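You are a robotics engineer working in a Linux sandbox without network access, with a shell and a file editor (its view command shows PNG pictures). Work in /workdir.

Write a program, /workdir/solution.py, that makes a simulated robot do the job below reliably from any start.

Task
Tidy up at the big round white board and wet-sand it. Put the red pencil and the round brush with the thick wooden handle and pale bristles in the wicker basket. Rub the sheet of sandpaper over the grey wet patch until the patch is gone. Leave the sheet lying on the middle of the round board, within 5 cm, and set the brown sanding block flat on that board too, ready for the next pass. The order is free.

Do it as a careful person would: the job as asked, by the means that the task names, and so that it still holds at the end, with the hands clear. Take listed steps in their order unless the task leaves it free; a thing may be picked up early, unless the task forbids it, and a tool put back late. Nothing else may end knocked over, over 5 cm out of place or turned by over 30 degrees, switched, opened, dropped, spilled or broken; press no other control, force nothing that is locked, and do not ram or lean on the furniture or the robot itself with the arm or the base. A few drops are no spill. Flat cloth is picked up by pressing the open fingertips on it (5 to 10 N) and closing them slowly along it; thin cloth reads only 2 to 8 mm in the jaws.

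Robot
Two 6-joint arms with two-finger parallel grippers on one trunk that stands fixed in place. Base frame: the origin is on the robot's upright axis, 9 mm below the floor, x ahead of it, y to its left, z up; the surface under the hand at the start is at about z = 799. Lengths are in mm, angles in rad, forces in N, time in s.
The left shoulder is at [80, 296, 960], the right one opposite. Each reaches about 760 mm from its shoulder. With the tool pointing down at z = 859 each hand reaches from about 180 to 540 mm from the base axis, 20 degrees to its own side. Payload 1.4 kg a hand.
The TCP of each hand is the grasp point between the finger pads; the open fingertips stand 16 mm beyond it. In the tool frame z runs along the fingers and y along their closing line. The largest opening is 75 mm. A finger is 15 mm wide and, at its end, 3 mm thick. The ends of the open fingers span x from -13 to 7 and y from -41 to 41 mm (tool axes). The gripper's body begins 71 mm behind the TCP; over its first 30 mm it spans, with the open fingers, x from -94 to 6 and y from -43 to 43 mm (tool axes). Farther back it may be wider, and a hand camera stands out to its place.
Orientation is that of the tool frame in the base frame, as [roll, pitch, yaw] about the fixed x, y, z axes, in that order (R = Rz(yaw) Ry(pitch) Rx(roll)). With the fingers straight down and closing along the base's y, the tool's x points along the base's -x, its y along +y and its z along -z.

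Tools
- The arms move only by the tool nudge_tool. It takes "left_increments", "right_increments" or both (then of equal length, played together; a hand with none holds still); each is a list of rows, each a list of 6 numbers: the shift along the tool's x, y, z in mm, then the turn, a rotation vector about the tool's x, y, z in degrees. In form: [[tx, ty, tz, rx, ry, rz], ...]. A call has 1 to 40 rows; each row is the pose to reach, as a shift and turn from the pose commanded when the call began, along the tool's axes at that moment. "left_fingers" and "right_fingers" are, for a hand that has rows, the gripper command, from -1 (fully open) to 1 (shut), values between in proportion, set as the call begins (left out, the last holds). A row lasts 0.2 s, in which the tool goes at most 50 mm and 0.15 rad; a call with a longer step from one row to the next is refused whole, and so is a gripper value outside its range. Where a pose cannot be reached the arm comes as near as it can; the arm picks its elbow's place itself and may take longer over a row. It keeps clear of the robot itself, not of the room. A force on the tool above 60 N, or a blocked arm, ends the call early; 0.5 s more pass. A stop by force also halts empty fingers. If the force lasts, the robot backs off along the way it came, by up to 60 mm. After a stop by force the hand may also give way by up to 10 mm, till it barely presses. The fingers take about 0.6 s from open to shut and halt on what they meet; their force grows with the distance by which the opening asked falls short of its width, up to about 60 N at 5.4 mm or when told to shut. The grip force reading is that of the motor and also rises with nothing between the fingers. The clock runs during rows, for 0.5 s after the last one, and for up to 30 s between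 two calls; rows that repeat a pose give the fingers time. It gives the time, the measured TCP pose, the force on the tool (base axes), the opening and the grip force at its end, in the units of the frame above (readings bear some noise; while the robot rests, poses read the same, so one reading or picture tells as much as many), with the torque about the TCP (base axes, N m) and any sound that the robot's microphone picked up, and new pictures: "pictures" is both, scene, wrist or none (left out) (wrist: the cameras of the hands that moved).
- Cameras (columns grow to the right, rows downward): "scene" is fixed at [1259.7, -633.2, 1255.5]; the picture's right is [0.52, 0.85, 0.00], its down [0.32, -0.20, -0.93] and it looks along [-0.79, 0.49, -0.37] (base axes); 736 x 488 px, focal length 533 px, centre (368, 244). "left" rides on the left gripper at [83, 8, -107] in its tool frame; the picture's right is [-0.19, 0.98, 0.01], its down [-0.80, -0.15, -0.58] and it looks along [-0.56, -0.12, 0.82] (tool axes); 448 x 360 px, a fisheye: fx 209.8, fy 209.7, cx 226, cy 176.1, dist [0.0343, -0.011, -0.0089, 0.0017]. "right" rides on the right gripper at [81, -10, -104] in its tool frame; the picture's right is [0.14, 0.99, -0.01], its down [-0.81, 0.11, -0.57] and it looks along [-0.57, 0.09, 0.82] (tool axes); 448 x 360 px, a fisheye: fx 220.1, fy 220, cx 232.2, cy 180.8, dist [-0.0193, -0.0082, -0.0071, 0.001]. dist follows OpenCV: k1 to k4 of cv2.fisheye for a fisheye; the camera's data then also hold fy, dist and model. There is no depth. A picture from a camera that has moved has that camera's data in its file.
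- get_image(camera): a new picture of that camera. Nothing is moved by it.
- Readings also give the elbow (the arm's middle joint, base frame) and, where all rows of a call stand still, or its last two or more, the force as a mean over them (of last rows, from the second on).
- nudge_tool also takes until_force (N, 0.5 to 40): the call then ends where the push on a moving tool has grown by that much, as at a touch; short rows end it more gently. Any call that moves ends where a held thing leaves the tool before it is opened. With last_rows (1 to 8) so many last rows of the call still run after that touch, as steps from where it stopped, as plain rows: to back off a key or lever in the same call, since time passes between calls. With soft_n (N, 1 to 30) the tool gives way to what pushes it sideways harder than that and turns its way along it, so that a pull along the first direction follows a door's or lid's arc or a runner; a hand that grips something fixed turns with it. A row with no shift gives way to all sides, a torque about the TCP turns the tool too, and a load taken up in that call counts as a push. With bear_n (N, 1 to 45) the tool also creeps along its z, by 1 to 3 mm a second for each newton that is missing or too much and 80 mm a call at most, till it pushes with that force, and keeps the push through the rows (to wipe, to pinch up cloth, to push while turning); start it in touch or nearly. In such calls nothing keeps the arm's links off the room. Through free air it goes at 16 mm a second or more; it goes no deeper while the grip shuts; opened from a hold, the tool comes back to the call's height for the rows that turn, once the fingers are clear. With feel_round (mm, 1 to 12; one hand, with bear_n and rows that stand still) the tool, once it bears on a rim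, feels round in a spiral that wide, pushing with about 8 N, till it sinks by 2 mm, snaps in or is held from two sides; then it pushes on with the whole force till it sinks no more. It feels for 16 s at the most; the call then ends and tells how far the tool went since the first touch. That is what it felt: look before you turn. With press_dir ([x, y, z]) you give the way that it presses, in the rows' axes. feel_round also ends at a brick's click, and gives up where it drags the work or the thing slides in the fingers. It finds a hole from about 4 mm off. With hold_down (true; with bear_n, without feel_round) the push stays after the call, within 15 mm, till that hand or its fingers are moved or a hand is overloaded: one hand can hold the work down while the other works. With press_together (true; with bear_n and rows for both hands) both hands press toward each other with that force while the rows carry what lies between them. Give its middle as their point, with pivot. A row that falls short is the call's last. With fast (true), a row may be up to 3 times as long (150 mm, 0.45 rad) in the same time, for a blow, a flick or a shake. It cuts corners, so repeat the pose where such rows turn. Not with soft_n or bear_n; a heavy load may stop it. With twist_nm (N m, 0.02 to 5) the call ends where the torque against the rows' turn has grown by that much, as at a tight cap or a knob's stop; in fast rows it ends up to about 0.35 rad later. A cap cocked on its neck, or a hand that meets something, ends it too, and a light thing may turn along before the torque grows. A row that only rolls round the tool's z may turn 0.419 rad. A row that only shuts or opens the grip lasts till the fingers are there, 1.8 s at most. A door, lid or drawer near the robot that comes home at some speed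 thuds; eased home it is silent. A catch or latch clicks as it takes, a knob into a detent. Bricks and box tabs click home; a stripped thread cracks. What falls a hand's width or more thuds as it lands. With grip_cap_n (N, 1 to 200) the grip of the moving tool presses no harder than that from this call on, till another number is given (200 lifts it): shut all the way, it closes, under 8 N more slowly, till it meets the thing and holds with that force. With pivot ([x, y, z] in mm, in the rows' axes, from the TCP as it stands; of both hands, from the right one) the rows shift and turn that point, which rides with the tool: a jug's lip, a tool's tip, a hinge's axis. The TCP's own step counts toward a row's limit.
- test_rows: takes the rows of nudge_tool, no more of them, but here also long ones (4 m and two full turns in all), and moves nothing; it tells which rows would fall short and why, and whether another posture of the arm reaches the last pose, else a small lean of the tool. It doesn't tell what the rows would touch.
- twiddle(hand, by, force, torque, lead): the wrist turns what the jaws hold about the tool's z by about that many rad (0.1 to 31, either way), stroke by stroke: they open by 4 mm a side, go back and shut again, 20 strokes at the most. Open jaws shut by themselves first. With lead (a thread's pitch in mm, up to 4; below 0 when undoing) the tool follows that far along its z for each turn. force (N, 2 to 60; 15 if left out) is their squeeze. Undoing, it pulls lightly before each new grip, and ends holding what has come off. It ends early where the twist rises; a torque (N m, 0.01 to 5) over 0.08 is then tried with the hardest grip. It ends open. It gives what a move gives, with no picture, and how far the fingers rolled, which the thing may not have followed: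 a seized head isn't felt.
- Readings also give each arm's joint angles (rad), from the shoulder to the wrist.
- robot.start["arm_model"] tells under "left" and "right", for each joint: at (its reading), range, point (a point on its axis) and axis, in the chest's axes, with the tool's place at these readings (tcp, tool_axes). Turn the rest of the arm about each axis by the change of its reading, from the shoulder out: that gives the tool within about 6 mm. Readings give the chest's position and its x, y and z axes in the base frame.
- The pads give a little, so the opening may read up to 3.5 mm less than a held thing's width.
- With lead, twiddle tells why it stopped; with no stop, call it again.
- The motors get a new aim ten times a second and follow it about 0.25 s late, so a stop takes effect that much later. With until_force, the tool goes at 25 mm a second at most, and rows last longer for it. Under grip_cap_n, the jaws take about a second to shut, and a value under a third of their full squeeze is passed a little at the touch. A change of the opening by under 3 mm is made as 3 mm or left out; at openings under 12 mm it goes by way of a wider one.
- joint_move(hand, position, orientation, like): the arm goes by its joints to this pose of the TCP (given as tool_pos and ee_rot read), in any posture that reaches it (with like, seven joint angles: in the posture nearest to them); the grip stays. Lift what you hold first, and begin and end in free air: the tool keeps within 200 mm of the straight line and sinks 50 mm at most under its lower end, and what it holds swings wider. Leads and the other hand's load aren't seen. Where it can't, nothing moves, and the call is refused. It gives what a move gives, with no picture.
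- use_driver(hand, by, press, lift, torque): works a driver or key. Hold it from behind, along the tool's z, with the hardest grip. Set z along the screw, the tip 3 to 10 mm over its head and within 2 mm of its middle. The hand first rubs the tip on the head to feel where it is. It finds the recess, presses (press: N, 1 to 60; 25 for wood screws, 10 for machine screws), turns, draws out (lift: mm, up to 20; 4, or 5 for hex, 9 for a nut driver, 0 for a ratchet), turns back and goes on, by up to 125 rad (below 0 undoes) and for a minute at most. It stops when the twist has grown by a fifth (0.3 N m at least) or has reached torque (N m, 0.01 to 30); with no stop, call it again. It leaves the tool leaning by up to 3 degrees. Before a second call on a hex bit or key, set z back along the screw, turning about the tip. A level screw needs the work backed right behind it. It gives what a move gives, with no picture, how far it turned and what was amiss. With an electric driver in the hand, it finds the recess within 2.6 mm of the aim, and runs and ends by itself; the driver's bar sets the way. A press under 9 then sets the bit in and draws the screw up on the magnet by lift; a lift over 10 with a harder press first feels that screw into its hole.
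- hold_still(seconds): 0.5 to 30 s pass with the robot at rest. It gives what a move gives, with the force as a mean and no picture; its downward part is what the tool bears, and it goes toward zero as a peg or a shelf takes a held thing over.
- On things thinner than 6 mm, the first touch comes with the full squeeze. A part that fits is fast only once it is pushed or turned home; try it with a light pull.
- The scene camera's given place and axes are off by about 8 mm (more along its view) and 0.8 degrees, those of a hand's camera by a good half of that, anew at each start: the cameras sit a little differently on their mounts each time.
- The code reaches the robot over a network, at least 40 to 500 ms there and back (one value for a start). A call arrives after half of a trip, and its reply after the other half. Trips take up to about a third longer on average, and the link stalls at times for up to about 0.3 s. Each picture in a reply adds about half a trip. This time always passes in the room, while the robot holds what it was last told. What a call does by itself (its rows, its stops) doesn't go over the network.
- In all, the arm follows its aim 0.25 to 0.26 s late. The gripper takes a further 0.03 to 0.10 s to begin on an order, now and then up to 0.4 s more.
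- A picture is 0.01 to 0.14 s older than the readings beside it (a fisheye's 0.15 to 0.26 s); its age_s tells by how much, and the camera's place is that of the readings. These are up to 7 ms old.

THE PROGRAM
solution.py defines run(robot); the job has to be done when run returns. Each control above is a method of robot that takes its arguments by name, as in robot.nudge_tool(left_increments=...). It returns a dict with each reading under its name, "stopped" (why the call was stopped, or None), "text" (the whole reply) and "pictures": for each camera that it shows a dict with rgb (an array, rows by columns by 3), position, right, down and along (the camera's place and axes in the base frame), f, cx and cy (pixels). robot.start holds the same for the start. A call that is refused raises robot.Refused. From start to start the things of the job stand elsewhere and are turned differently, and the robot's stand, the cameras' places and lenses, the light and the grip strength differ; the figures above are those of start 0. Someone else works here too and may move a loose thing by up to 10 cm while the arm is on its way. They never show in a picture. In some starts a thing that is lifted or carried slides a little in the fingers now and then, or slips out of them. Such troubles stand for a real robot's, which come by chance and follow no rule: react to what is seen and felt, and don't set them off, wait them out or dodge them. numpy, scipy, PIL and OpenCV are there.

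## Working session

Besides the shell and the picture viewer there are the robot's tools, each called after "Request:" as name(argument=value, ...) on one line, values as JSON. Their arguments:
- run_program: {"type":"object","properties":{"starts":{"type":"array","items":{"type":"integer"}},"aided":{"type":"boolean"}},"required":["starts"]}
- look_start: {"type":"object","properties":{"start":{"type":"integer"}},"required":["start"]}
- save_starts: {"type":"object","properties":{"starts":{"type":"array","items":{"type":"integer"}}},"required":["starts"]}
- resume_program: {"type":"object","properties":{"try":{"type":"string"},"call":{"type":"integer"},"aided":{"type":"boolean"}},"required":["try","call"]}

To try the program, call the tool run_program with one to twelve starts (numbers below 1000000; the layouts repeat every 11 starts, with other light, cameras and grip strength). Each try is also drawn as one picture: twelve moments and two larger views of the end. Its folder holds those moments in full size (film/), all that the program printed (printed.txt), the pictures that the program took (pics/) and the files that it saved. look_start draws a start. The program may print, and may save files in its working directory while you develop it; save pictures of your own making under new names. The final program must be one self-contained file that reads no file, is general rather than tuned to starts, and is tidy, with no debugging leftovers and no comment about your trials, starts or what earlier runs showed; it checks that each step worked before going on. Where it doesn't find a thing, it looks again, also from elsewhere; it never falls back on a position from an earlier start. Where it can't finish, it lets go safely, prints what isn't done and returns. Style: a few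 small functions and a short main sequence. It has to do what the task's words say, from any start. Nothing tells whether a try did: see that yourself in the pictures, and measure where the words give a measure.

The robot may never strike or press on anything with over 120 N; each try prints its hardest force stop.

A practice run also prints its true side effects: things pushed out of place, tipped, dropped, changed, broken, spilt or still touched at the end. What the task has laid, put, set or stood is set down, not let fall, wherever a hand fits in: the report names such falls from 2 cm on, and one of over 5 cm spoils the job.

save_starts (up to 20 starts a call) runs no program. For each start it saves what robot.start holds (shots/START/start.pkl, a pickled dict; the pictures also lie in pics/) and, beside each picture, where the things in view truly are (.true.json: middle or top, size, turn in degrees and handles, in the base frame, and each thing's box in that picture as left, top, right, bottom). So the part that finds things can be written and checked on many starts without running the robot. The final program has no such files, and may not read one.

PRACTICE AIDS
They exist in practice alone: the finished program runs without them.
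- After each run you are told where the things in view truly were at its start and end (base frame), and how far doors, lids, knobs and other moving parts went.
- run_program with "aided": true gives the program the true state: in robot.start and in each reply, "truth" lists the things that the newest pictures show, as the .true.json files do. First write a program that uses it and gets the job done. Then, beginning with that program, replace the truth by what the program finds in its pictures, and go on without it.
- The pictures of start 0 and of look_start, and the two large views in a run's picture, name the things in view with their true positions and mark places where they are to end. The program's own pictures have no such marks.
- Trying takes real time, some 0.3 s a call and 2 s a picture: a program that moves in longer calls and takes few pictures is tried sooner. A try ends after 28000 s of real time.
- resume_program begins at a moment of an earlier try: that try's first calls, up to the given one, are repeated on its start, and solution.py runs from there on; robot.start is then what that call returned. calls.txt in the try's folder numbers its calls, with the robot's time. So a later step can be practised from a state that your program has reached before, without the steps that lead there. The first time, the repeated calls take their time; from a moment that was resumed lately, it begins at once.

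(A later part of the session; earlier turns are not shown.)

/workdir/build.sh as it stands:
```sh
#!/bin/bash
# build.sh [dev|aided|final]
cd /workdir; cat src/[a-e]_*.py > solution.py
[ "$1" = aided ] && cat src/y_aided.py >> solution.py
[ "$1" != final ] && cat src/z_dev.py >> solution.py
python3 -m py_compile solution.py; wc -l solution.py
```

```bash
cd /workdir && cat src/c_find.py src/d_plan.py
```

```text
# ---------------------------------------------------------------- finding things

Spot = namedtuple("Spot", "p yaw")
Disc = namedtuple("Disc", "p radius")

# Lowest and highest hue (degrees), strength and lightness, against the board's white.
RED = [5, 0.33, -1.7], [40, 1.3, -0.45]
WOOD = [40, 0.38, -1.5], [68, 1.1, -0.42]
STEEL = [-180, 0.0, -1.4], [180, 0.13, 0.2]
BRISTLE = [58, 0.18, -1.2], [86, 0.52, -0.1]
CORK = [56, 0.35, -0.85], [74, 0.72, -0.22]
PAPER = [55, 0.2, -0.6], [85, 0.55, -0.08]
WICKER = [25, 0.18, -2.6], [68, 1.0, -0.9]

# How each thing looks from above. level: height of its outline over the support; middle: height
# of its middle; inset: how far from the outline colours are compared; least: the poorest fit
# that counts; outline: one half of it, as runs of a colour along corners (length, width).
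Look = namedtuple("Look", "level middle inset least outline")
LOOKS = {
    "basket": Look(86, 45, 5, 0.45, [(WICKER, 143 * heading(np.linspace(np.pi, 0, 41))[:, :2])]),
    "pencil": Look(4, 4, 4, 0.42, [(RED, [(-66, 4), (0, 4)]), (RED, [(0, 4), (66, 4)])]),
    "brush": Look(19, 19, 6, 0.41, [(WOOD, [(-89, 0), (-84, 10), (-66, 16), (-45, 16)]),
                                    (WOOD, [(-45, 16), (-12, 12), (6, 16)]),
                                    (STEEL, [(11, 19), (37, 19)]),
                                    (BRISTLE, [(44, 19), (86, 18), (89, 0)])]),
    "block": Look(30, 15, 4, 0.40, [(CORK, [(-55, 0), (-55, 31), (0, 31)]),
                                    (CORK, [(0, 31), (55, 31), (55, 0)])]),
    "sheet": Look(0, 0, 5, 0.45, [(PAPER, [(-70, 0), (-70, 57), (0, 57)]),
                                  (PAPER, [(0, 57), (70, 57), (70, 0)])]),
}
CELL = 2.0


def top_view(bench, views, points, fill=1):
    """Redness, yellowness and lightness at a grid of points; NaN where no view shows them.
    The basket is left out, unless the grid is about it. Bright gaps under fill cells are closed."""
    total, weights, basket = 0, 0, bench.spots.get("basket")
    for view in views:
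        clear, at, rays = view.clear.copy(), view.pixels(points), view.eye - points
        if basket and apart(points.mean((0, 1)), basket.p) > 1:
            foot, around = basket.p - UP * LOOKS["basket"].middle, heading(np.linspace(0, 6.3, 40))
            wall = np.concatenate([foot + around * (r + 13) + UP * (z + 12) for r, z in BASKET_WALL])
            cv2.fillConvexPoly(clear, cv2.convexHull(view.pixels(wall).astype(np.int32)), 0)
        weight = sample(clear, at) * (rays[..., 2] / np.linalg.norm(rays, axis=-1)) ** 12
        total = total + weight[..., None] * sample(view.rgb / view.white, at)
        weights = weights + weight
    mosaic = blur(total, 0.6) / (blur(weights, 0.6)[..., None] + 1e-12)
    red, green, blue = np.log(ndimage.grey_opening(mosaic, (fill, fill, 1)) + 0.02).T
    colours = np.array([red - green, (red + green) / 2 - blue, green], np.float32).T
    return np.where(weights[..., None] > 1e-7, colours, np.float32(np.nan))


def likeness(colours, bounds):
    """From 0 to 1: how nearly the colours lie within these bounds."""
    redness, yellowness, lightness = np.moveaxis(colours, -1, 0)
    strength = np.hypot(redness, yellowness)
    shades = np.dstack([np.degrees(np.arctan2(yellowness, redness)), strength, lightness])
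    amiss = (shades - np.clip(shades, *bounds)) * [1, 1, 0.5]
    amiss[..., 0] = np.radians(amiss[..., 0]) * strength
    return (1 / (1 + (amiss ** 2).sum(-1) / 0.04 ** 2)).astype(np.float32)


def probes(corners, inset):
    """Points just inside and just outside a run of an outline, as complex numbers."""
    corners, pairs = np.array(corners) @ [1, 1j], []
    for a, b in zip(corners, corners[1:]):
        count = max(round(abs(b - a) / (2 * inset)), 1)
        for share in (np.arange(count) + 0.5) / count:
            pairs.append(a + (b - a) * (share + np.array([-1j, 1j]) * inset / abs(b - a)))
    return np.array(pairs, np.complex64).T


def contrast(name, step):
    """How much a step in colour speaks for the thing's edge."""
    if name == "pencil":
        return np.maximum(step[..., 0], 0)
    return np.sqrt(step ** 2 @ np.array([1, 1, 0.25], np.float32))


def fit(name, colours, runs, poses, unseen):
    """From 0 to 1: how well all runs show at each pose (x, y from the grid's middle, yaw).
    unseen: what a hidden part counts at each pose."""
    x, y, yaw, unseen = np.c_[poses, unseen].astype(np.float32).T[..., None]
    turned, product = np.exp(1j * yaw), 1
    for alike, pairs in runs:
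        at = (pairs[:, None] * turned + (x + 1j * y)) * np.float32(1 / CELL)
        inner, outer = np.stack([at.real, at.imag], -1) + len(colours) // 2
        edge = contrast(name, sample(colours, inner) - sample(colours, outer))
        match = sample(alike, inner) * edge / (edge + 0.12)
        product = product * np.where(np.isnan(match), unseen, match).mean(1)
    return product ** (1 / len(runs))


def search(bench, views, name, centre, reach, expected_yaw=None):
    """Where the thing lies within reach of centre, or None. If it is expected at centre, that
    place has the benefit of the doubt."""
    look, runs = LOOKS[name], []
    points = level_grid(centre, reach + 150, CELL)
    points[..., 2] = bench.support(points, name) + look.level
    colours = top_view(bench, views, points, fill=9 if name == "basket" else 1)
    for bounds, corners in look.outline:
        alike, pairs = likeness(colours, bounds), probes(corners, look.inset)
        runs += [(alike, pairs), (alike, pairs.conj())]
    step = np.array([5, 5, np.radians(7.5)])
    places = level_grid(0 * UP, reach, step[0])
    near_colour = ndimage.maximum_filter(np.nan_to_num(runs[0][0]), 15)
    hopeful = sample(near_colour, places / CELL + len(colours) // 2) > 0.5
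    places = places[hopeful & (apart(places, 0) < reach) | (apart(places, 0) < 30)]
    yaws = np.arange({"basket": 1, "brush": 48}.get(name, 24)) * step[2]
    poses = (places + yaws[:, None, None] * UP).reshape(-1, 3)
    for _ in range(5):
        stray, unseen = apart(poses, 0) / 12, np.full(len(poses), 0.15)
        if expected_yaw is not None:
            stray = np.hypot(apart(poses, 0), 60 * np.sin(poses[:, 2] - expected_yaw))
            unseen += 0.3 * np.exp(-(stray / 30) ** 4)
        fits = np.concatenate([fit(name, colours, runs, poses[i:i + 4000], unseen[i:i + 4000])
                               for i in range(0, len(poses), 4000)])
        rank = fits * (1 - 0.003 * np.clip(stray, 10, 50))
        best, step = poses[np.argsort(-rank)[:120]], step / 2
        poses = (best[:, None] + np.c_[(*choices(*[[-1, 0, 1]] * 3),)] * step).reshape(-1, 3)
    p, yaw = centre + best[0] * [1, 1, 0], best[0, 2]
    p[2] = bench.support(p, name) + look.middle
    if name == "brush":  # seen aslant, the colours on its round back seem shifted along it
        slants = [(view.eye - p) / (view.eye - p)[2] for view in views]
        p += 13 * heading(yaw) * (min(slants, key=np.linalg.norm) @ heading(yaw))
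    return Spot(p, yaw) if fits.max() > look.least else None


def find_bottle(bench, views):
    """The tall blue-green bottle, which the hands have to keep clear of."""
    score = 1
    for height in (15, 115):
        points = level_grid(bench.board + UP * (height - BOARD_HEIGHT), 900, 5)
        score = score * (top_view(bench, views, points)[..., 0] < -0.25)
    score = blur(score.astype(np.float32), 4)
    return Spot(points.reshape(-1, 3)[score.argmax()], 0.0) if score.max() > 0.2 else None


def find_patch(bench, views, zone):
    """A disc round the grey wet marks in this zone of the board, or None if it is clean."""
    points = level_grid(zone.p, zone.radius + 40, 1)
    colours = top_view(bench, views, points)
    on_board = apart(points, bench.board) < BOARD_RADIUS - 10
    in_zone, unseen = on_board & (apart(points, zone.p) < zone.radius), np.isnan(colours[..., 0])
    if unseen[in_zone].mean() > 0.25:
        raise Trouble("the board is not in view")
    redness, yellowness, lightness = cv2.split(blur(np.nan_to_num(colours), 1.0))
    bare = ndimage.minimum_filter(on_board & ~unseen & (redness + yellowness < 0.16), 11)
    broad, fine = (ndimage.black_tophat(lightness, size) for size in (90, 24))
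    wet = bare & in_zone & ((broad > 0.2) & (redness < -0.03) | (fine > 0.07))
    blobs, count = ndimage.label(ndimage.binary_opening(wet))
    if not count:
        return None
    darkness = ndimage.sum(broad ** 2, blobs, np.arange(1, count + 1))
    middle = points[blobs == darkness.argmax() + 1].mean(0)
    marks = points[(blobs > 0) & (apart(points, middle) < 40)]
    (x, y), radius = cv2.minEnclosingCircle(marks[:, :2].astype(np.float32))
    return Disc(np.array([x, y, bench.board[2]]), radius)


# ---------------------------------------------------------------- planning

Grasp = namedtuple("Grasp", "cost p R pitch")
Load = namedtuple("Load", "name grasp centre")  # centre: the held thing's, in the tool frame


def hand_balls(gap):
    """Balls (x, y, z, radius in the tool frame) that cover the hand but for its fingertips."""
    finger = np.array([[-3, 3, -15, 9], [-28, 2, -22, 7], [-3, 8, -35, 10], [-5, 14, -54, 14],
                       [-45, 8, -52, 13], [-82, 4, -58, 12]]) + [0, gap / 2, 0, 0]
    half = np.r_[finger, [[-8, 29, -85, 16], [-44, 29, -85, 16], [-80, 29, -85, 16]]]
    camera_and_wrist = [[90, 0, -114, 27], [35, 0, -120, 10], [-44, 0, -125, 34], [-44, 0, -170, 58]]
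    return np.r_[half, half * [1, -1, 1, 1], camera_and_wrist]


def load_balls(load):
    item = ITEMS[load.name]
    spread = np.linspace(-1, 1, 7)[:, None] * (item.length - item.width) / 2
    axis = downward(0.0, load.grasp.pitch)[0]
    return np.c_[load.centre + spread * axis, np.full(7, item.width / 2)]


def to_segment(points, a, b):
    share = np.clip((points - a) @ (b - a) / ((b - a) @ (b - a)), 0, 1)
    return np.linalg.norm(points - a - share[..., None] * (b - a), axis=-1)


def clearance(bench, p, R, balls, but=None):
    """For each pose, the least gap between the balls and the known things."""
    points = p[..., None, :] + balls[:, :3] @ np.swapaxes(R, -1, -2)
    height = points[..., 2] - bench.table()

    def to_cylinder(centre, radius, top):
        return np.maximum(apart(points, centre) - radius, height - top)

    gaps = [height, to_cylinder(bench.board, BOARD_RADIUS, BOARD_HEIGHT)]
    for name, spot in bench.spots.items():
        if name == "basket":
            gaps.append(to_segment(np.stack([apart(points, spot.p), height], -1), *BASKET_WALL) - 8)
        elif name == "bottle":
            gaps.append(to_cylinder(spot.p, 45, 190))
        elif name in ITEMS and name != but:
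            half = heading(spot.yaw) * (ITEMS[name].length - ITEMS[name].width) / 2
            gaps.append(to_segment(points, spot.p - half, spot.p + half) - ITEMS[name].width / 2)
    return (np.min(gaps, 0) - balls[:, 3]).min(-1)


def awkwardness(bench, arm, p, R, name, gap):
    """Cost of poses: lean, nearness to other things and to the joints' ends."""
    room = clearance(bench, p, R, hand_balls(gap), but=name)
    spare = leeway(arm.exact(p, R))
    cost = (np.arccos(np.clip(-R[..., 2, 2], -1, 1)) / 0.35) ** 2
    cost += (np.maximum(18 - room, 0) / 8) ** 2 + (np.maximum(0.3 - spare, 0) / 0.15) ** 2
    return np.where((spare > 0.08) & (room > -15), cost, np.inf)


def choices(*ranges):
    return [values.ravel() for values in np.meshgrid(*ranges, indexing="ij")]


def plan_release(bench, arm, name, pitch, centre):
    """Cost and hand pose for setting down a thing held at this pitch, with its middle at centre
    in the tool frame: the block on a free part of the board, the others in the basket."""
    yaws = np.radians(np.arange(0, 360, 15))
    if name == "block":
        yaw, around, out = choices(yaws, yaws, [135, 150, 165])
        R = downward(yaw, pitch)
        goal = bench.board + heading(around) * out[:, None] + UP * ITEMS[name].height / 2
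        room = block_room(bench, goal, yaw)
        cost = np.where(room > 5, (np.maximum(35 - room, 0) / 10) ** 2, np.inf)
    else:
        yaw, roll, short = choices(yaws, np.radians(np.arange(-40, 41, 10)), [0, 15, 30])
        R = downward(yaw, pitch, roll)
        basket = bench.spot("basket").p
        goal = basket - heading(arm.bearing(basket)) * short[:, None]
        goal[:, 2] = bench.table() + 24 + ITEMS[name].height / 2
        cost = (short / 20) ** 2
    p = goal - R @ centre
    cost = cost + awkwardness(bench, arm, p, R, name, ITEMS[name].gap - 10)
    return cost.min(), p[cost.argmin()], R[cost.argmin()]


def block_room(bench, goal, yaw):
    """How far the block, lying there, keeps from the board's rim, its middle and other things."""
    item = ITEMS["block"]
    outline = np.c_[(*choices([-0.5, 0, 0.5], [-0.5, 0, 0.5], [0]),)] * [item.length, item.width, 0]
    outline = goal[..., None, :] + outline @ turn("Z", -yaw)
    from_middle = apart(outline, bench.board)
    room = np.minimum(BOARD_RADIUS - from_middle, from_middle - 85)
    for name, radius in (("sheet", 90), ("patch", 120), ("pencil", 90), ("brush", 90)):
        if name in bench.spots:
            room = np.minimum(room, apart(outline, bench.spots[name].p) - radius)
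    return room.min(-1)


def plan_grasp(bench, arm, name, like=None):
    """The handiest grasp from which the thing can also be set down; near to like, if given."""
    item, spot = ITEMS[name], bench.spot(name)
    flip, pitch, roll, slide = choices([0, np.pi], np.radians(np.arange(-20, 41, 5)),
                                       np.radians(np.arange(-item.roll, item.roll + 1, 5)),
                                       item.holds)
    R = downward(spot.yaw + flip, pitch, roll)
    hold = spot.p + heading(spot.yaw) * slide[:, None]
    tips = np.c_[(*choices([-10, 7], np.array([-0.5, 0.5]) * np.mean(item.jaws), [16]),)]
    lowest = (R[:, 2] @ tips.T).min(1)
    p = hold + R[..., 2] * ((item.tips - item.height / 2 - lowest) / R[:, 2, 2])[:, None]
    cost = awkwardness(bench, arm, p, R, name, item.gap)
    cost += (slide / 22) ** 2 + (np.degrees(roll) / (item.roll + 1)) ** 2
    if like is not None:
        cost += (Rotation.from_matrix(like.T @ R).magnitude() / 0.15).clip(0, 2) ** 2
    total = np.full(len(cost), np.inf)
    for i in np.argsort(cost)[:40]:
        if cost[i] < total.min():
            total[i] = cost[i] + plan_release(bench, arm, name, pitch[i], (spot.p - p[i]) @ R[i])[0]
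    best = total.argmin()
    return Grasp(total[best], p[best], R[best], pitch[best])


def travel(bench, arm, p, R, gap=None, pace=35.0):
    """Go to a pose in the air, rising on the way as far as is needed to pass over things."""
    here, attitude = forward(arm.base, arm.command + arm.offset)
    tips = [[-3, side * arm.opening() / 2, 8, 10] for side in (-1, 1)]
    balls = np.r_[hand_balls(max(arm.opening(), gap or 0)), tips]
    if arm.load:
        balls = np.r_[balls, load_balls(arm.load)]
    for level in np.arange(min(here[2], p[2]), max(here[2], p[2], bench.table() + 220) + 15, 15):
        ends = [arm.joints(np.r_[at[:2], max(at[2], level)], turned)
                for at, turned in ((here, attitude), (p, R))]
        if clearance(bench, *forward(arm.base, np.linspace(*ends, 30) + arm.offset), balls).min() > 25:
            break
    arm.follow([*ends, arm.joints(p, R)], pace, gap, rest=1)
```

```bash
cd /workdir && cat src/e_steps.py src/z_dev.py; cat ed.py
```

```text
# ---------------------------------------------------------------- looking round

class Bench:
    """The two arms and what is known of the things before them."""

    def __init__(self, robot):
        self.right, self.left = self.arms = Arm(robot, "right"), Arm(robot, "left")
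        self.board = None  # the middle of its top
        self.wet_zone = None  # where the patch was first seen, from the board's middle
        self.spots, self.done, self.surveys = {}, set(), 0

    def table(self):
        return self.board[2] - BOARD_HEIGHT

    def support(self, points, name):
        """Height of what the thing would rest on at these points."""
        if name == "basket":
            return self.table()
        in_basket = "basket" in self.spots and apart(points, self.spots["basket"].p) < 100
        on_board = apart(points, self.board) < BOARD_RADIUS
        return self.table() + BOARD_HEIGHT * on_board + BASKET_FLOOR * in_basket

    def spot(self, name):
        if name not in self.spots:
            raise Trouble(f"the {name} was not found")
        return self.spots[name]

    def note(self, name, spot):
        self.spots.pop(name, None)
        if spot:
            self.spots[name] = spot

    def tick(self, name, is_done):
        self.done = self.done | {name} if is_done else self.done - {name}


def aloft(arm, bearing, out, pitch):
    """Joint angles that hold the hand high over everything on the table."""
    p = arm.base * [1, 1, 0] + heading(bearing) * out + UP * (TABLE_GUESS + 250)
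    return arm.joints(p, downward(bearing, pitch))


def rise(arm, height=TABLE_GUESS + 230):
    """Lift the hand straight up, drawing it in where the arm is too short for that."""
    p, R = forward(arm.base, arm.command + arm.offset)
    if p[2] < height:
        inward = -heading(arm.bearing(p)) * (apart(p, arm.base) > 480) * 0.5
        lifts = np.linspace(0, height - p[2], 7)[1:]
        arm.follow([arm.joints(p + UP * lift + inward * max(lift - 60, 0), R) for lift in lifts])


def park(arm):
    resting = aloft(arm, np.sign(arm.base[1]) * 0.5, 260, 0.2)
    if abs(arm.command - resting).max() > 0.2:
        rise(arm)
        arm.follow([resting])


def sweep(arm, count):
    """Pictures from high up of all that the arm can reach; from other places for each count."""
    stops = [(42, 370, 18), (15, 280, 10)]
    if arm.side == "right":
        stops = [(-50, 330, 14), (-15, 300, 10), (15, 250, 5), (25, 420, 24), (55, 280, 10)]
    change = [(0, 0, 0), (-14, 60, 8), (7, -30, -4)][count % 3]
    for inward, out, pitch in np.add(stops, change):
        bearing = -np.sign(arm.base[1]) * np.radians(inward)
        arm.follow([aloft(arm, bearing, out, np.radians(pitch))], gap=75)
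        yield arm.snap()


def survey(bench):
    """Look over the table, calibrate both arms on the board and take stock of the things."""
    views = {}
    for arm, other in ((bench.left, bench.right), (bench.right, bench.left)):
        park(other)
        rise(arm)
        views[arm] = list(sweep(arm, bench.surveys))
    bench.surveys += 1
    bench.board = rough_board(views[bench.right])
    for arm, board_doubt in ((bench.right, 100), (bench.left, 0.1)):
        error = lens_error(views[arm])
        arm.lens_shift = arm.lens_shift + error
        for view in views[arm]:
            view.lens = view.lens + error
        arm.offset, bench.board = fit_rim(views[arm], bench.board, np.zeros(6),
                                          (0.04, 10, board_doubt), (30, 20, 12, 8, 5))
        arm.usual_offset = arm.offset
        for view in views[arm]:
            view.white = arm.white = board_white(view, bench.board, arm.white)
    take_stock(bench, views[bench.right] + views[bench.left])


def take_stock(bench, views):
    """Find all things anew and see which chores are done."""
    bench.spots = {}
    for name in ("basket", "sheet", "block", "pencil", "brush"):
        if name in STOWED and (name in bench.done or in_basket(bench, views, name)):
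            bench.done.add(name)
        else:
            bench.note(name, search(bench, views, name, bench.board, 700))
    bench.note("bottle", find_bottle(bench, views))
    check_board(bench)
    check_patch(bench, views)


def in_basket(bench, views, name):
    return "basket" in bench.spots and bool(search(bench, views, name, bench.spots["basket"].p, 70))


def check_board(bench):
    sheet, block = bench.spots.get("sheet"), bench.spots.get("block")
    bench.tick("sheet", sheet and apart(sheet.p, bench.board) < 25)
    bench.tick("block", block and block_room(bench, block.p, block.yaw) > -5)


def check_patch(bench, views):
    """Note what is left of the patch. It counts as gone only if it was seen before."""
    zone = bench.wet_zone or Disc(np.zeros(3), BOARD_RADIUS)
    patch = find_patch(bench, views, Disc(bench.board + zone.p, zone.radius))
    if patch and patch.radius > 12 and not bench.wet_zone:
        bench.wet_zone = Disc(patch.p - bench.board, patch.radius + 12)
    bench.note("patch", bench.wet_zone and patch)
    bench.tick("patch", bench.wet_zone and not patch)


def look(bench, arm):
    """A new picture, placed by the board's rim."""
    view = arm.snap()
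    arm.offset, _ = fit_rim([view], bench.board, arm.usual_offset, (0.01, 3, 0.1), (12, 6, 4))
    view.white = arm.white = board_white(view, bench.board, arm.white)
    return view


def refind(bench, view, name):
    """Find the thing again near where it was. Tells how far it is from there."""
    before = bench.spot(name)
    bench.note(name, search(bench, [view], name, before.p, 140, before.yaw))
    return apart(before.p, bench.spot(name).p)


def look_down_on(bench, arm, p):
    """A picture of this place on the board from two hands' widths above it."""
    bearing = arm.bearing(p)
    out = np.clip(apart(p, arm.base) - 100, 200, 430)
    over = np.r_[(arm.base + heading(bearing) * out)[:2], bench.board[2] + 150]
    travel(bench, arm, over, downward(bearing, 0.25))
    return look(bench, arm)


# ---------------------------------------------------------------- carrying

def holding(arm):
    narrowest, widest = ITEMS[arm.load.name].jaws
    return narrowest < arm.opening() < widest


def home_in(bench, arm, name):
    """Come down over the thing, looking and planning anew, till it lies where the hand aims."""
    item, grasp, near = ITEMS[name], plan_grasp(bench, arm, name), False
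    for _ in range(8):
        if not np.isfinite(grasp.cost):
            raise Trouble(f"no way to grasp the {name}")
        if near:
            arm.follow([arm.joints(grasp.p + UP * (item.height - item.tips + 22), grasp.R)], 15)
        else:
            travel(bench, arm, grasp.p + UP * 70 - grasp.R[:, 2] * 60, grasp.R, gap=item.gap)
        refind(bench, look(bench, arm), name)
        aimed, grasp = grasp, plan_grasp(bench, arm, name, like=grasp.R)
        along, across, _ = abs((grasp.p - aimed.p) @ aimed.R)
        turned = Rotation.from_matrix(aimed.R.T @ grasp.R).magnitude()
        if near and along < 45 and across < 12 and turned < 0.2 and np.isfinite(grasp.cost):
            return grasp
        near = along < 60 and across < 30 and turned < 0.4
    raise Trouble(f"could not line up with the {name}")


def pick(bench, arm, name):
    item, grasp = ITEMS[name], home_in(bench, arm, name)
    lower_tip = abs(grasp.R[2, 1]) * (item.gap - np.mean(item.jaws)) / 2
    above = item.height - item.tips + lower_tip + 12
    arm.settle(grasp.p + UP * above, grasp.R, (item.gap - item.width) / 6)
    below = 0 if item.tips else 20
    if arm.sink(grasp.p - UP * below, grasp.R) - below > 23 - item.tips + lower_tip:
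        raise Trouble(f"the fingers did not get down beside the {name}")
    arm.grip(0)
    p, R = arm.pose()
    arm.load = Load(name, grasp, (bench.spots.pop(name).p - p) @ R * [1, 0, 1])
    if not holding(arm):
        let_go(arm)
        raise Trouble(f"the fingers missed the {name}")
    arm.follow([arm.joints(grasp.p + UP * 45, grasp.R)], pace=12)
    if not holding(arm):
        raise Trouble(f"the {name} did not come up with the fingers")


def deliver(bench, arm):
    """Carry the load over its place, look whether that is still the place, and set it down."""
    name, grasp, centre = arm.load
    guide, height = ("basket", 105) if name in STOWED else ("sheet", 50)
    moved = np.inf
    for _ in range(5):
        cost, p, R = plan_release(bench, arm, name, grasp.pitch, centre)
        if not np.isfinite(cost):
            break
        if moved < 20:
            return set_down(arm, p, R, height)
        travel(bench, arm, p + UP * height, R, pace=25)
        moved = refind(bench, look(bench, arm), guide) if guide in bench.spots else 0
    raise Trouble(f"no place to set the {name} down")


def set_down(arm, p, R, height):
    """Lower the load from this height over p till it rests, and let go. Tells where it lies."""
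    arm.follow([arm.joints(p + UP * lift, R) for lift in (height, 45, 25)], pace=12)
    arm.sink(p - UP * 35, R, give=7)
    if not holding(arm):
        raise Trouble(f"the {arm.load.name} slipped out of the fingers")
    spot = Spot(p + R @ arm.load.centre, np.arctan2(-R[0, 1], R[1, 1]))
    let_go(arm)
    return spot


def let_go(arm):
    arm.follow([arm.pushing(arm.read(), -UP)], pace=10)
    arm.grip(arm.opening() + 16)
    arm.load = None
    p, R = forward(arm.base, arm.command + arm.offset)
    arm.follow([arm.joints(p + UP * 40, R)], pace=10)
    rise(arm, p[2] + 120)


def clear_hands(bench):
    """Put back what is still held, and lift both hands."""
    for arm in bench.arms:
        if arm.load and holding(arm):
            grasp = arm.load.grasp
            travel(bench, arm, grasp.p + UP * 50, grasp.R, pace=25)
            set_down(arm, grasp.p, grasp.R, 50)
        arm.load = None
        rise(arm)


def carry(bench, name):
    """Bring a thing to its place with the handier arm, and see that it lies there."""
    arm, other = sorted(bench.arms, key=lambda arm: plan_grasp(bench, arm, name).cost
                        + 3 * (arm is bench.left))
    park(other)
    pick(bench, arm, name)
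    spot = deliver(bench, arm)
    if name in STOWED:
        bench.tick(name, in_basket(bench, [look(bench, arm)], name))
    else:
        bench.note(name, spot)
        refind(bench, look(bench, arm), name)
        check_board(bench)


# ---------------------------------------------------------------- sanding

PRESS, DRAG = 5.5, 2.5


def press_on_sheet(bench, arm):
    """Set the shut fingertips on the middle of the sheet."""
    height = 130
    for _ in range(6):
        p = bench.spot("sheet").p
        R = forward(arm.base, arm.joints(p, downward(arm.bearing(p)), 0.15) + arm.offset)[1]
        if height < 0:
            arm.settle(p + UP * 32, R, 5)
            if arm.sink(p - UP * 10, R) > 45:
                break
            return
        travel(bench, arm, p + UP * height, R, gap=0)
        if refind(bench, look(bench, arm), "sheet") < 20:
            height -= 80
    raise Trouble("the fingers did not get on the sheet")


def drag(arm, corners):
    """Slide the pressed fingertips along these corners, making up for the joints' give."""
    def pressing(p, pull):
        return arm.pushing(arm.joints(p, downward(arm.bearing(p)), 0.12), pull - PRESS * UP)

    at, path = arm.pose()[0], []
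    for corner in corners:
        to = np.r_[corner[:2], at[2]]
        pull = DRAG * (to - at) / max(apart(to, at), 1)
        path += [pressing(p, pull) for p in np.linspace(at, to, int(apart(to, at) / 15) + 2)]
        at = to
    arm.follow(path + [pressing(at, 0)], pace=18)


def slide_sheet(bench, arm, goal):
    """Drag the sheet to goal and see that it has come along."""
    drag(arm, [goal])
    view = look(bench, arm)
    sheet = search(bench, [view], "sheet", view.p, 140)
    if sheet and apart(sheet.p, view.p) > 40:
        raise Trouble("the fingers slid on the sheet")
    bench.note("sheet", sheet or Spot(goal, bench.spot("sheet").yaw))


def strokes(centre, radius, yaw):
    """Corners of close back-and-forth strokes that cover a disc."""
    corners = []
    for i, across in enumerate(np.arange(4 - radius, radius, 8)):
        half = np.sqrt(radius ** 2 - across ** 2) * (-1) ** i
        corners += [[-half, across, 0], [half, across, 0]]
    return centre + corners @ turn("Z", -yaw)


def work_sheet(bench, name):
    """Rub the sheet over what is left of the patch, if that is the chore, and leave it on the
    board's middle; again and again till the chore is seen to be done."""
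    arm = bench.right
    park(bench.left)
    for _ in range(3):
        press_on_sheet(bench, arm)
        if name == "patch":
            patch = bench.spot("patch")
            slide_sheet(bench, arm, patch.p)
            for yaw in arm.bearing(patch.p) + np.array([np.pi / 2, 0]):
                drag(arm, strokes(patch.p, max(patch.radius + 8, 22), yaw))
        slide_sheet(bench, arm, bench.board)
        rise(arm, bench.board[2] + 70)
        view = look_down_on(bench, arm, bench.board + (bench.wet_zone.p / 2 if bench.wet_zone else 0))
        refind(bench, view, "sheet")
        check_board(bench)
        check_patch(bench, [view])
        if name in bench.done:
            return


# ---------------------------------------------------------------- the job

CHORES = {
    "pencil": (carry, "put the pencil in the basket"),
    "brush": (carry, "put the round brush in the basket"),
    "patch": (work_sheet, "sand the wet patch away"),
    "sheet": (work_sheet, "leave the sheet on the middle of the board"),
    "block": (carry, "set the sanding block on the board"),
}


def do_chores(bench, tries):
    """Do the open chores that are still worth a try. Tells whether there were any."""
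    before = sum(tries.values())
    for name, (chore, wording) in CHORES.items():
        if name not in bench.done and tries[name] < 4:
            tries[name] += 1
            bench.spot(name)
            chore(bench, name)
            if name not in bench.done:
                raise Trouble(f"not seen to be done: {wording}")
    return sum(tries.values()) > before


def run(robot):
    bench, tries = Bench(robot), dict.fromkeys(CHORES, 0)
    for _ in range(16):
        try:
            clear_hands(bench)
            survey(bench)
            if not do_chores(bench, tries):
                break
        except Trouble as trouble:
            print("Looking again:", trouble)
    else:
        with suppress(Trouble):
            clear_hands(bench)
    for name, (_, wording) in CHORES.items():
        print("Done:" if name in bench.done else "NOT done:", wording)


# ======== development hooks
import pickle, sys, time, traceback
np.set_printoptions(precision=1, suppress=True, linewidth=200)
_OUT = open('out.txt', 'w'); _LOG = []; _TR = {}; _B = []
def say(*a): print(*a, file=_OUT, flush=True)
def _who(n=2): return '/'.join(f.name for f in traceback.extract_stack()[:-n] if f.filename.endswith('solution.py') and f.name[0] != '_' and f.name not in ('run', 'follow', '<lambda>'))
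_send = Arm.send
def _send2(s, rows, gap=None, **o):
    try: _send(s, rows, gap, **o)
    finally:
        r = s.reply
        for t in r.get('truth', []) or []: _TR[t['name']] = dict(t, t=r['t'])
        p, R = forward(s.base, s.read()); c, C = forward(s.base, rows[-1])
        extra = [x for x in r['text'].split('\n') if not x.startswith(('left_', 'right_', 'chest', 't:')) and 'allow a turn' not in x and 'pic' not in x]
        say(' ', s.side[0], _who(), 't%.0f' % r['t'], s.pose()[0], 'e', p - c, 'F', r[s.side + '_contact_force'], 'w', s.opening(), extra or '')
Arm.send = _send2
_snap = Arm.snap
def _snap2(s):
    v = _snap(s); v.n = len(_LOG)
    _LOG.append(dict(reply=s.reply, side=s.side, tag=_who(), TR=dict(_TR), view=v, usual=s.usual_offset, spots={k: tuple(x) for k, x in _B[0].spots.items()}))
    return v
Arm.snap = _snap2
_init = Bench.__init__
def _init2(s, robot):
    _init(s, robot); _B.append(s)
    for t in robot.start.get('truth', []) or []: _TR[t['name']] = dict(t, t=0)
Bench.__init__ = _init2
def _wrap(name, show):
    f = globals()[name]
    def _g(*a, **k):
        try: r = f(*a, **k)
        except Trouble as e:
            say('#', name, 'TROUBLE', e); raise
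        say('#', name, show(r, *a)); return r
    globals()[name] = _g
_wrap('fit_rim', lambda r, v, b, o, *a: f'v{v[0].n} {np.degrees(r[0])} {r[1]} shift {v[0].p - forward(v[0].base, v[0].q + o)[0]}')
_fit = fit; _FM = [0]
def fit(*a):
    r = _fit(*a); _FM[0] = r.max(); return r
_wrap('search', lambda r, b, v, n, c, reach, *a: f'{n} v{v[0].n} reach {reach} fit {_FM[0]:.2f} ' + (f'{r.p} {np.degrees(r.yaw):.0f} from centre {(r.p - c)[:2]}' if r else 'NONE'))
_wrap('find_patch', lambda r, *a: r)
_wrap('find_bottle', lambda r, *a: r)
_bw = board_white
def board_white(v, b, o):
    v.board = b; return _bw(v, b, o)
_wrap('lens_error', lambda r, *a: r)
_wrap('rough_board', lambda r, *a: r)
_wrap('home_in', lambda r, b, a, n: f'{n} {a.side} cost {r.cost:.1f} {r.p} zaxis {r.R[:, 2] * 57} pitch {r.pitch * 57.3:.0f}')
_run = run
def run(robot):
    t0 = time.process_time()
    try: _run(robot)
    except Exception as e: say(traceback.format_exc()); print('CRASH', repr(e))
    finally:
        for l in _LOG:
            v = l.pop('view'); l['pose'] = (v.p, v.R, v.lens); l['board'] = getattr(v, 'board', _B[0].board)
        say('# cpu', time.process_time() - t0)
        pickle.dump(dict(start={k: v for k, v in robot.start.items() if k != 'pictures'}, views=_LOG), open('log.pkl', 'wb'))
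import glob
def sub(a,b,n=1):
    hits=[f for f in sorted(glob.glob('/workdir/src/*.py')) if a in open(f).read()]
    assert len(hits)==1,(hits,a[:60])
    s=open(hits[0]).read(); assert s.count(a)==n,(s.count(a),a[:60]); open(hits[0],'w').write(s.replace(a,b))
def between(a,b,new):
    hits=[f for f in sorted(glob.glob('/workdir/src/[a-e]*.py')) if a in open(f).read()]
    assert len(hits)==1,(hits,a)
    s=open(hits[0]).read(); i=s.index(a); j=s.index(b,i+len(a)) if b else len(s); open(hits[0],'w').write(s[:i]+new+s[j:])
```

```bash
cd /workdir && bash build.sh dev && ls runs | tail -20 && for s in 22 24 31; do echo "=== $s"; grep -n -E "work_sheet|search sheet|find_patch|TROUBLE" runs/011_start$s/out.txt | grep -v "sink" | cut -c1-200 | head -70; done
```

```text
1075 solution.py
008_start5
009_start10
009_start11
009_start12
009_start16
009_start3
009_start6
010_start1
010_start10
010_start7
011_start22
011_start24
011_start25
011_start26
011_start27
011_start28
011_start29
011_start30
011_start31
012_start22
=== 22
25:# search sheet v2 reach 700 fit 0.74 [ 421.3 -341.2  821.3] 99 from centre [-107.5  -44.4]
32:# find_patch Disc(p=array([ 445.9, -192.7,  821.3]), radius=30.680700302124023)
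80:# home_in TROUBLE the brush was not found
103:# search sheet v15 reach 700 fit 0.75 [ 421.2 -340.7  822.2] 99 from centre [-107.5  -44.7]
108:# find_patch Disc(p=array([ 446. , -191.7,  822.2]), radius=30.24629020690918)
152:  r do_chores/work_sheet/press_on_sheet/travel t198 [ 423.7 -342.4  948. ] e [ 2.5 -1.8 -4.2] F [-0.9, 0.5, -1.0] w 0.0 
153:  r do_chores/work_sheet/press_on_sheet/look/snap t199 [ 423.8 -342.2  948.1] e [ 2.6 -1.6 -4.1] F [4.7, -0.2, 0.4] w 0.0 
155:# search sheet v24 reach 140 fit 0.75 [ 421.2 -341.   822.2] 100 from centre [ 0.  -0.3]
156:  r do_chores/work_sheet/press_on_sheet/travel t202 [ 425.8 -341.1  878.7] e [ 4.8 -0.1  6.5] F [0.8, -1.0, 2.3] w 0.0 
157:  r do_chores/work_sheet/press_on_sheet/look/snap t203 [ 425.8 -341.1  878.7] e [ 4.8 -0.1  6.5] F [0.1, -0.4, 1.5] w 0.0 
159:# search sheet v25 reach 140 fit 0.71 [ 422.1 -342.2  822.2] 98 from centre [ 0.9 -1.2]
160:  r do_chores/work_sheet/press_on_sheet/settle t204 [ 426.6 -342.2  860.6] e [ 4.6 -0.   6.4] F [-1.2, -0.2, 1.1] w 0.0 
166:  r do_chores/work_sheet/slide_sheet/drag t213 [ 445.4 -197.3  843.5] e [ 2.1 -4.8 14.1] F [-5.8, -3.6, 4.1] w 0.0 
167:  r do_chores/work_sheet/slide_sheet/look/snap t214 [ 445.4 -197.3  843.5] e [ 2.1 -4.8 14.1] F [-3.8, -2.2, 4.2] w 0.0 
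169:# search sheet v26 reach 140 fit 0.57 [ 446.8 -198.8  822.2] 120 from centre [ 1.9 -0.3]
170:  r do_chores/work_sheet/drag t223 [ 461.6 -218.7  845.6] e [22.6 16.1 14.6] F [7.4, 4.3, 6.9] w 0.0 
171:  r do_chores/work_sheet/drag t232 [ 433.7 -218.4  845.4] e [18.5  5.8 12.8] F [5.6, 1.6, 4.3] w 0.0 
172:  r do_chores/work_sheet/drag t235 [ 419.6 -198.5  845.2] e [10.9 10.2 11.7] F [-1.0, 2.6, 5.3] w 0.0 
173:  r do_chores/work_sheet/drag t244 [ 418.5 -211.   845.1] e [-18.9 -14.3  10.6] F [-8.5, -3.8, 4.9] w 0.0 
174:  r do_chores/work_sheet/drag t253 [ 442.6 -168.6  844.2] e [-10.1  -9.7  11.4] F [-7.6, -4.6, 3.9] w 0.0 
175:  r do_chores/work_sheet/drag t255 [ 431.8 -163.1  844.5] e [ 4.6 -4.9 12.8] F [-3.0, -1.0, 4.3] w 0.0 
176:  r do_chores/work_sheet/slide_sheet/drag t259 [ 520.5 -282.3  844.6] e [-5.1 14.  18.1] F [10.1, 2.3, 6.7] w 0.0 
177:  r do_chores/work_sheet/slide_sheet/look/snap t260 [ 520.5 -282.5  844.3] e [-5.1 13.8 17.8] F [8.0, 2.8, 6.9] w 0.0 
179:# search sheet v27 reach 140 fit 0.49 [ 553.3 -203.3  822.2] 121 from centre [32.2 76.9]
203:# search sheet v30 reach 700 fit 0.73 [ 555.4 -203.7  818.9] 122 from centre [ 43.1 120. ]
206:# find_patch None
207:  r do_chores/work_sheet/press_on_sheet/travel t301 [ 554.8 -205.1  954.2] e [-0.6 -1.4  5.3] F [-3.1, 0.6, -0.3] w 0.0 
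208:  r do_chores/work_sheet/press_on_sheet/look/snap t302 [ 554.8 -205.1  954.2] e [-0.6 -1.4  5.3] F [-2.7, 0.5, 0.5] w 0.0 
210:# search sheet v35 reach 140 fit 0.70 [ 556.7 -205.2  818.9] 122 from centre [ 1.2 -1.6]
211:  r do_chores/work_sheet/press_on_sheet/travel t304 [ 554.8 -205.8  875. ] e [-1.9 -0.6  6.1] F [-2.8, 0.1, -0.7] w 0.0 
212:  r do_chores/work_sheet/press_on_sheet/look/snap t305 [ 555.1 -206.6  875. ] e [-1.6 -1.4  6.1] F [-5.5, -2.0, -0.1] w 0.0 
214:# search sheet v36 reach 140 fit 0.61 [ 557.9 -205.6  818.9] 121 from centre [ 1.2 -0.3]
215:  r do_chores/work_sheet/press_on_sheet/settle t307 [ 558.4 -206.3  856.6] e [ 0.4 -0.8  5.7] F [-2.6, 0.2, 0.1] w 0.0 
221:  r do_chores/work_sheet/slide_sheet/drag t315 [ 519.1 -308.3  841.3] e [ 9.5 15.4 16.5] F [-7.1, 2.4, 4.4] w 0.0 
222:  r do_chores/work_sheet/slide_sheet/look/snap t316 [ 519.3 -308.4  841.4] e [ 9.7 15.3 16.6] F [-4.1, 2.7, 4.4] w 0.0 
224:# search sheet v37 reach 140 fit 0.63 [ 515.9 -303.5  818.9] 104 from centre [-4.7  2.8]
225:  r do_chores/work_sheet/rise t319 [ 513.2 -317.5  890.8] e [2.3 4.1 1.9] F [-11.8, 0.6, -1.2] w 0.0 
226:  r do_chores/work_sheet/look_down_on/travel t321 [ 371.7 -278.4  970.3] e [0.6 0.  1.4] F [2.9, -0.3, 1.6] w 0.0 
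227:  r do_chores/work_sheet/look_down_on/look/snap t322 [ 371.7 -278.4  970.3] e [0.6 0.  1.4] F [3.1, -0.5, 0.4] w 0.0 
229:# search sheet v38 reach 140 fit 0.69 [ 517.5 -300.4  818.9] 106 from centre [1.6 3.1]
230:# find_patch None
257:# search sheet v41 reach 140 fit 0.74 [ 518.7 -300.7  818.9] 105 from centre [ 1.2 -0.3]
297:# search sheet v45 reach 700 fit 0.76 [ 515.9 -300.5  821. ] 105 from centre [ 4.4 23.4]
300:# find_patch None
=== 24
25:# search sheet v2 reach 700 fit 0.73 [ 446.  -354.7  820.3] 97 from centre [-109.4  -41.2]
32:# find_patch Disc(p=array([ 473.3, -204.3,  820.3]), radius=27.906179428100586)
118:  l do_chores/work_sheet/park/rise t160 [ 379.1  172.5 1022.8] e [-0.1 -0.4 -6.2] F [-0.1, -0.4, -2.9] w 50.5 
119:  l do_chores/work_sheet/park t162 [ 288.4  422.9 1048.8] e [ 0.2 -1.5 -0.2] F [4.7, 2.2, 3.7] w 50.5 
120:  r do_chores/work_sheet/press_on_sheet/travel t165 [ 443.5 -355.1  954. ] e [-2.4 -0.3  3.7] F [-4.8, 0.5, -1.8] w 0.0 
121:  r do_chores/work_sheet/press_on_sheet/look/snap t166 [ 443.5 -355.1  954. ] e [-2.4 -0.3  3.7] F [-5.8, 0.3, -1.0] w 0.0 
123:# search sheet v15 reach 140 fit 0.73 [ 445.1 -354.4  820.3] 97 from centre [-0.9  0.3]
124:  r do_chores/work_sheet/press_on_sheet/travel t169 [ 446.6 -355.4  876.3] e [ 1.6 -1.   5.8] F [1.3, -1.0, 1.2] w 0.0 
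125:  r do_chores/work_sheet/press_on_sheet/look/snap t170 [ 446.6 -355.4  876.3] e [ 1.6 -1.   5.8] F [1.0, -1.3, 1.2] w 0.0 
127:# search sheet v16 reach 140 fit 0.70 [ 446.7 -355.1  820.3] 97 from centre [ 1.6 -0.6]
128:  r do_chores/work_sheet/press_on_sheet/settle t171 [ 447.8 -355.8  857.9] e [ 1.2 -0.8  5.4] F [-0.2, -0.9, 1.7] w 0.0 
134:  r do_chores/work_sheet/slide_sheet/drag t180 [ 474.8 -211.5  842.2] e [ 1.6 -7.3 15.5] F [-2.4, -1.9, 5.3] w 0.0 
135:  r do_chores/work_sheet/slide_sheet/look/snap t181 [ 474.8 -211.4  842.2] e [ 1.6 -7.2 15.5] F [-4.3, -3.5, 5.6] w 0.0 
137:# search sheet v17 reach 140 fit 0.62 [ 475.9 -212.6  820.3] 114 from centre [0.9 0. ]
138:  r do_chores/work_sheet/drag t190 [ 487.3 -230.6  842.8] e [22.4 13.4 14. ] F [8.8, 4.9, 11.6] w 0.0 
139:  r do_chores/work_sheet/drag t199 [ 459.6 -218.   842.5] e [ 19.1 -12.7  12.2] F [5.5, -3.1, 5.6] w 0.0 
140:  r do_chores/work_sheet/drag t200 [ 450.8 -196.9  842.6] e [12.3 -1.1 12.6] F [3.0, 0.6, 4.3] w 0.0 
141:  r do_chores/work_sheet/drag t209 [ 452.8 -216.7  842.3] e [  7.9 -11.9  11.8] F [0.5, -2.3, 5.4] w 0.0 
142:  r do_chores/work_sheet/drag t218 [ 477.6 -177.7  841.5] e [-20.6 -12.6  14.6] F [-12.7, -4.6, 1.8] w 0.0 
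143:  r do_chores/work_sheet/drag t219 [ 478.8 -176.6  841.6] e [-2.8 -7.3 15. ] F [-7.9, -4.0, 2.3] w 0.0 
144:  r do_chores/work_sheet/slide_sheet/drag t222 [ 539.4 -292.   842.6] e [-11.7  20.8  20.3] F [-9.2, 3.4, 5.6] w 0.0 
145:  r do_chores/work_sheet/slide_sheet/look/snap t223 [ 539.6 -292.4  842.7] e [-11.5  20.4  20.4] F [-6.7, 3.4, 5.4] w 0.0 
147:# search sheet v18 reach 140 fit 0.52 [ 572.4 -199.6  820.3] 122 from centre [33.1 88.4]
171:# search sheet v21 reach 700 fit 0.77 [ 576.9 -202.2  819.1] 122 from centre [ 19.1 113.1]
174:# find_patch None
175:  r do_chores/work_sheet/press_on_sheet/travel t270 [ 576.9 -202.3  954.1] e [ 0.2 -0.1  4.9] F [-8.7, -1.4, -2.6] w 0.0 
176:  r do_chores/work_sheet/press_on_sheet/look/snap t271 [ 576.9 -202.3  954.2] e [ 0.2 -0.1  5. ] F [-6.6, -1.3, -1.4] w 0.0 
178:# search sheet v26 reach 140 fit 0.76 [ 574.7 -205.3  819.1] 122 from centre [-2.2 -3.1]
179:  r do_chores/work_sheet/press_on_sheet/travel t273 [ 574.7 -203.6  871.5] e [0.1 1.7 2.3] F [8.3, 2.8, 1.3] w 0.0 
180:  r do_chores/work_sheet/press_on_sheet/look/snap t274 [ 574.7 -203.6  871. ] e [0.1 1.7 1.8] F [3.5, 1.5, 1.4] w 0.0 
182:# search sheet v27 reach 140 fit 0.71 [ 574.4 -206.2  819.1] 120 from centre [-0.3 -0.9]
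183:  r do_chores/work_sheet/press_on_sheet/settle t276 [ 573.2 -204.3  852.7] e [-1.1  1.9  1.6] F [1.1, 0.7, 0.1] w 0.0 
189:  r do_chores/work_sheet/slide_sheet/drag t284 [ 563.9 -306.2  841.5] e [10.7  8.5 17.5] F [-8.6, 0.7, 3.2] w 0.0 
190:  r do_chores/work_sheet/slide_sheet/look/snap t284 [ 564.  -306.2  841.6] e [10.8  8.5 17.6] F [-5.5, 1.1, 2.2] w 0.0 
192:# search sheet v28 reach 140 fit 0.64 [ 560.2 -306.7  819.1] 108 from centre [-3.8 -1.2]
193:  r do_chores/work_sheet/rise t287 [ 549.8 -312.4  879.6] e [-0.4  1.5 -9.4] F [11.0, 0.1, 0.2] w 0.0 
194:  r do_chores/work_sheet/look_down_on/travel t290 [ 418.5 -269.6  967.9] e [ 1.3 -0.3 -1.2] F [4.1, 0.2, 0.7] w 0.0 
195:  r do_chores/work_sheet/look_down_on/look/snap t291 [ 418.5 -269.6  967.9] e [ 1.3 -0.3 -1.2] F [4.6, -0.6, 1.5] w 0.0 
197:# search sheet v29 reach 140 fit 0.67 [ 562.4 -303.   819.1] 110 from centre [2.2 3.8]
198:# find_patch None
222:# search sheet v32 reach 140 fit 0.74 [ 563.6 -301.7  819.1] 109 from centre [1.2 1.2]
264:# search sheet v36 reach 700 fit 0.75 [ 562.3 -304.2  819.8] 109 from centre [ 4.1 13.4]
267:# find_patch None
=== 31
25:# search sheet v2 reach 700 fit 0.74 [ 463.2 -289.3  815.8] 100 from centre [-106.6  -45.6]
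32:# find_patch Disc(p=array([ 486. , -140.5,  815.8]), radius=29.790817260742188)
101:# search sheet v15 reach 700 fit 0.75 [ 462.8 -288.6  816.7] 100 from centre [-106.6  -45.3]
107:# find_patch Disc(p=array([ 488.7, -146.7,  816.7]), radius=38.04764938354492)
155:  l do_chores/work_sheet/park/rise t188 [ 397.4  221.5 1021.9] e [ 0.3 -0.3 -7.2] F [-2.4, 1.2, -4.4] w 40.3 
156:  l do_chores/work_sheet/park t190 [ 288.4  425.8 1049. ] e [0.2 1.2 0. ] F [2.7, 1.6, 3.6] w 40.3 
157:  r do_chores/work_sheet/press_on_sheet/travel t194 [ 462.7 -288.9  948.4] e [-0.1 -0.3  1.6] F [0.1, 0.3, 0.3] w 0.0 
158:  r do_chores/work_sheet/press_on_sheet/look/snap t194 [ 462.8 -289.   948.4] e [ 0.  -0.4  1.6] F [0.4, -0.4, 0.6] w 0.0 
160:# search sheet v24 reach 140 fit 0.76 [ 461.8 -289.2  816.7] 100 from centre [-0.9 -0.6]
161:  r do_chores/work_sheet/press_on_sheet/travel t197 [ 462.6 -289.7  872.3] e [ 0.8 -0.5  5.4] F [-0.3, -0.2, 1.6] w 0.0 
162:  r do_chores/work_sheet/press_on_sheet/look/snap t197 [ 462.6 -289.7  872.3] e [ 0.8 -0.5  5.4] F [0.4, 0.1, 1.5] w 0.0 
164:# search sheet v25 reach 140 fit 0.72 [ 462.5 -289.8  816.7] 100 from centre [ 0.6 -0.6]
165:  r do_chores/work_sheet/press_on_sheet/settle t199 [ 463.8 -290.   854.8] e [ 1.4 -0.2  6. ] F [-2.7, -0.5, 1.7] w 0.0 
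171:  r do_chores/work_sheet/slide_sheet/drag t207 [ 487.9 -153.7  839.1] e [ 0.8 -6.5 17.7] F [8.5, 2.0, 6.4] w 0.0 
172:  r do_chores/work_sheet/slide_sheet/look/snap t207 [ 487.8 -153.7  838.9] e [ 0.7 -6.5 17.5] F [3.0, 0.2, 7.0] w 0.0 
174:# search sheet v26 reach 140 fit 0.54 [ 489.1 -157.8  816.7] 115 from centre [ 0.3 -1.9]
175:  r do_chores/work_sheet/drag t216 [ 517.4 -169.5  839.5] e [ 4.2 22.9 18.1] F [5.4, 4.9, 6.1] w 0.0 
176:  r do_chores/work_sheet/drag t225 [ 472.6 -119.6  839.6] e [ 4.3 17.7 15.9] F [2.7, 5.2, 6.7] w 0.0 
177:  r do_chores/work_sheet/drag t234 [ 453.6 -152.7  839.6] e [ 8.7 12.8 13.9] F [2.1, 2.6, 5.5] w 0.0 
178:  r do_chores/work_sheet/drag t243 [ 467.4 -172.1  839.6] e [28.6 -9.4 13.7] F [8.0, -1.6, 7.5] w 0.0 
179:  r do_chores/work_sheet/drag t251 [ 492.5 -136.7  840.1] e [26.   3.4 17. ] F [-1.3, -1.0, 3.8] w 0.0 
180:  r do_chores/work_sheet/drag t260 [ 484.3 -109.5  840. ] e [15.4 -4.2 17.2] F [-4.5, -4.4, 4.8] w 0.0 
181:  r do_chores/work_sheet/slide_sheet/drag t263 [ 557.9 -232.4  839.5] e [-2.8 11.8 20.1] F [-2.7, 2.1, 5.2] w 0.0 
182:  r do_chores/work_sheet/slide_sheet/look/snap t264 [ 557.8 -232.4  839.3] e [-2.9 11.8 19.9] F [-7.9, 0.1, 4.7] w 0.0 
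184:# search sheet v27 reach 140 fit 0.48 [ 570.3 -186.7  816.7] 152 from centre [11.9 42.8]
208:# search sheet v30 reach 700 fit 0.75 [ 572.4 -188.4  815.4] 153 from centre [ 3.4 56.2]
211:# find_patch None
212:  r do_chores/work_sheet/press_on_sheet/travel t306 [ 571.3 -190.2  947.4] e [-1.1 -1.8  2. ] F [1.7, 0.5, 1.1] w 0.0 
213:  r do_chores/work_sheet/press_on_sheet/look/snap t307 [ 571.3 -190.2  947.4] e [-1.1 -1.8  2. ] F [1.3, 0.9, 1.3] w 0.0 
215:# search sheet v35 reach 140 fit 0.75 [ 572.7 -190.3  815.4] 153 from centre [ 0.3 -1.9]
216:  r do_chores/work_sheet/press_on_sheet/travel t309 [ 572.4 -190.4  869.9] e [-0.4 -0.1  4.5] F [-6.2, -0.8, 0.5] w 0.0 
217:  r do_chores/work_sheet/press_on_sheet/look/snap t310 [ 572.4 -190.4  869.9] e [-0.4 -0.1  4.5] F [-5.8, -1.6, -0.8] w 0.0 
219:# search sheet v36 reach 140 fit 0.66 [ 571.5 -191.6  815.4] 152 from centre [-1.2 -1.2]
220:  r do_chores/work_sheet/press_on_sheet/settle t312 [ 571.  -190.8  853. ] e [-0.5  0.7  5.5] F [2.0, 1.2, 1.5] w 0.0 
226:  r do_chores/work_sheet/slide_sheet/drag t318 [ 569.5 -234.6  836. ] e [ 8.7 11.  19.7] F [-4.6, 0.6, 4.9] w 0.0 
227:  r do_chores/work_sheet/slide_sheet/look/snap t319 [ 569.6 -234.8  836.1] e [ 8.8 10.8 19.8] F [-0.6, 1.5, 4.5] w 0.0 
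229:# search sheet v37 reach 140 fit 0.49 [ 567.7 -231.6  815.4] 145 from centre [-2.2  1.9]
230:  r do_chores/work_sheet/rise t321 [ 555.7 -241.7  877. ] e [-1.   3.  -8.4] F [-6.0, 0.7, -2.7] w 0.0 
231:  r do_chores/work_sheet/look_down_on/travel t324 [ 431.  -215.9  963.9] e [ 1.4 -0.4 -1.5] F [4.8, 1.0, 2.1] w 0.0 
232:  r do_chores/work_sheet/look_down_on/look/snap t324 [ 431.  -215.9  963.9] e [ 1.4 -0.4 -1.5] F [4.6, 0.0, 1.5] w 0.0 
234:# search sheet v38 reach 140 fit 0.71 [ 569.9 -230.9  815.4] 147 from centre [2.2 0.6]
235:# find_patch None
261:# search sheet v41 reach 140 fit 0.62 [ 570.5 -229.4  815.4] 148 from centre [0.6 1.6]
302:# search sheet v45 reach 700 fit 0.75 [ 570.1 -231.2  816.2] 147 from centre [ 1.2 13.8]
305:# find_patch None
```

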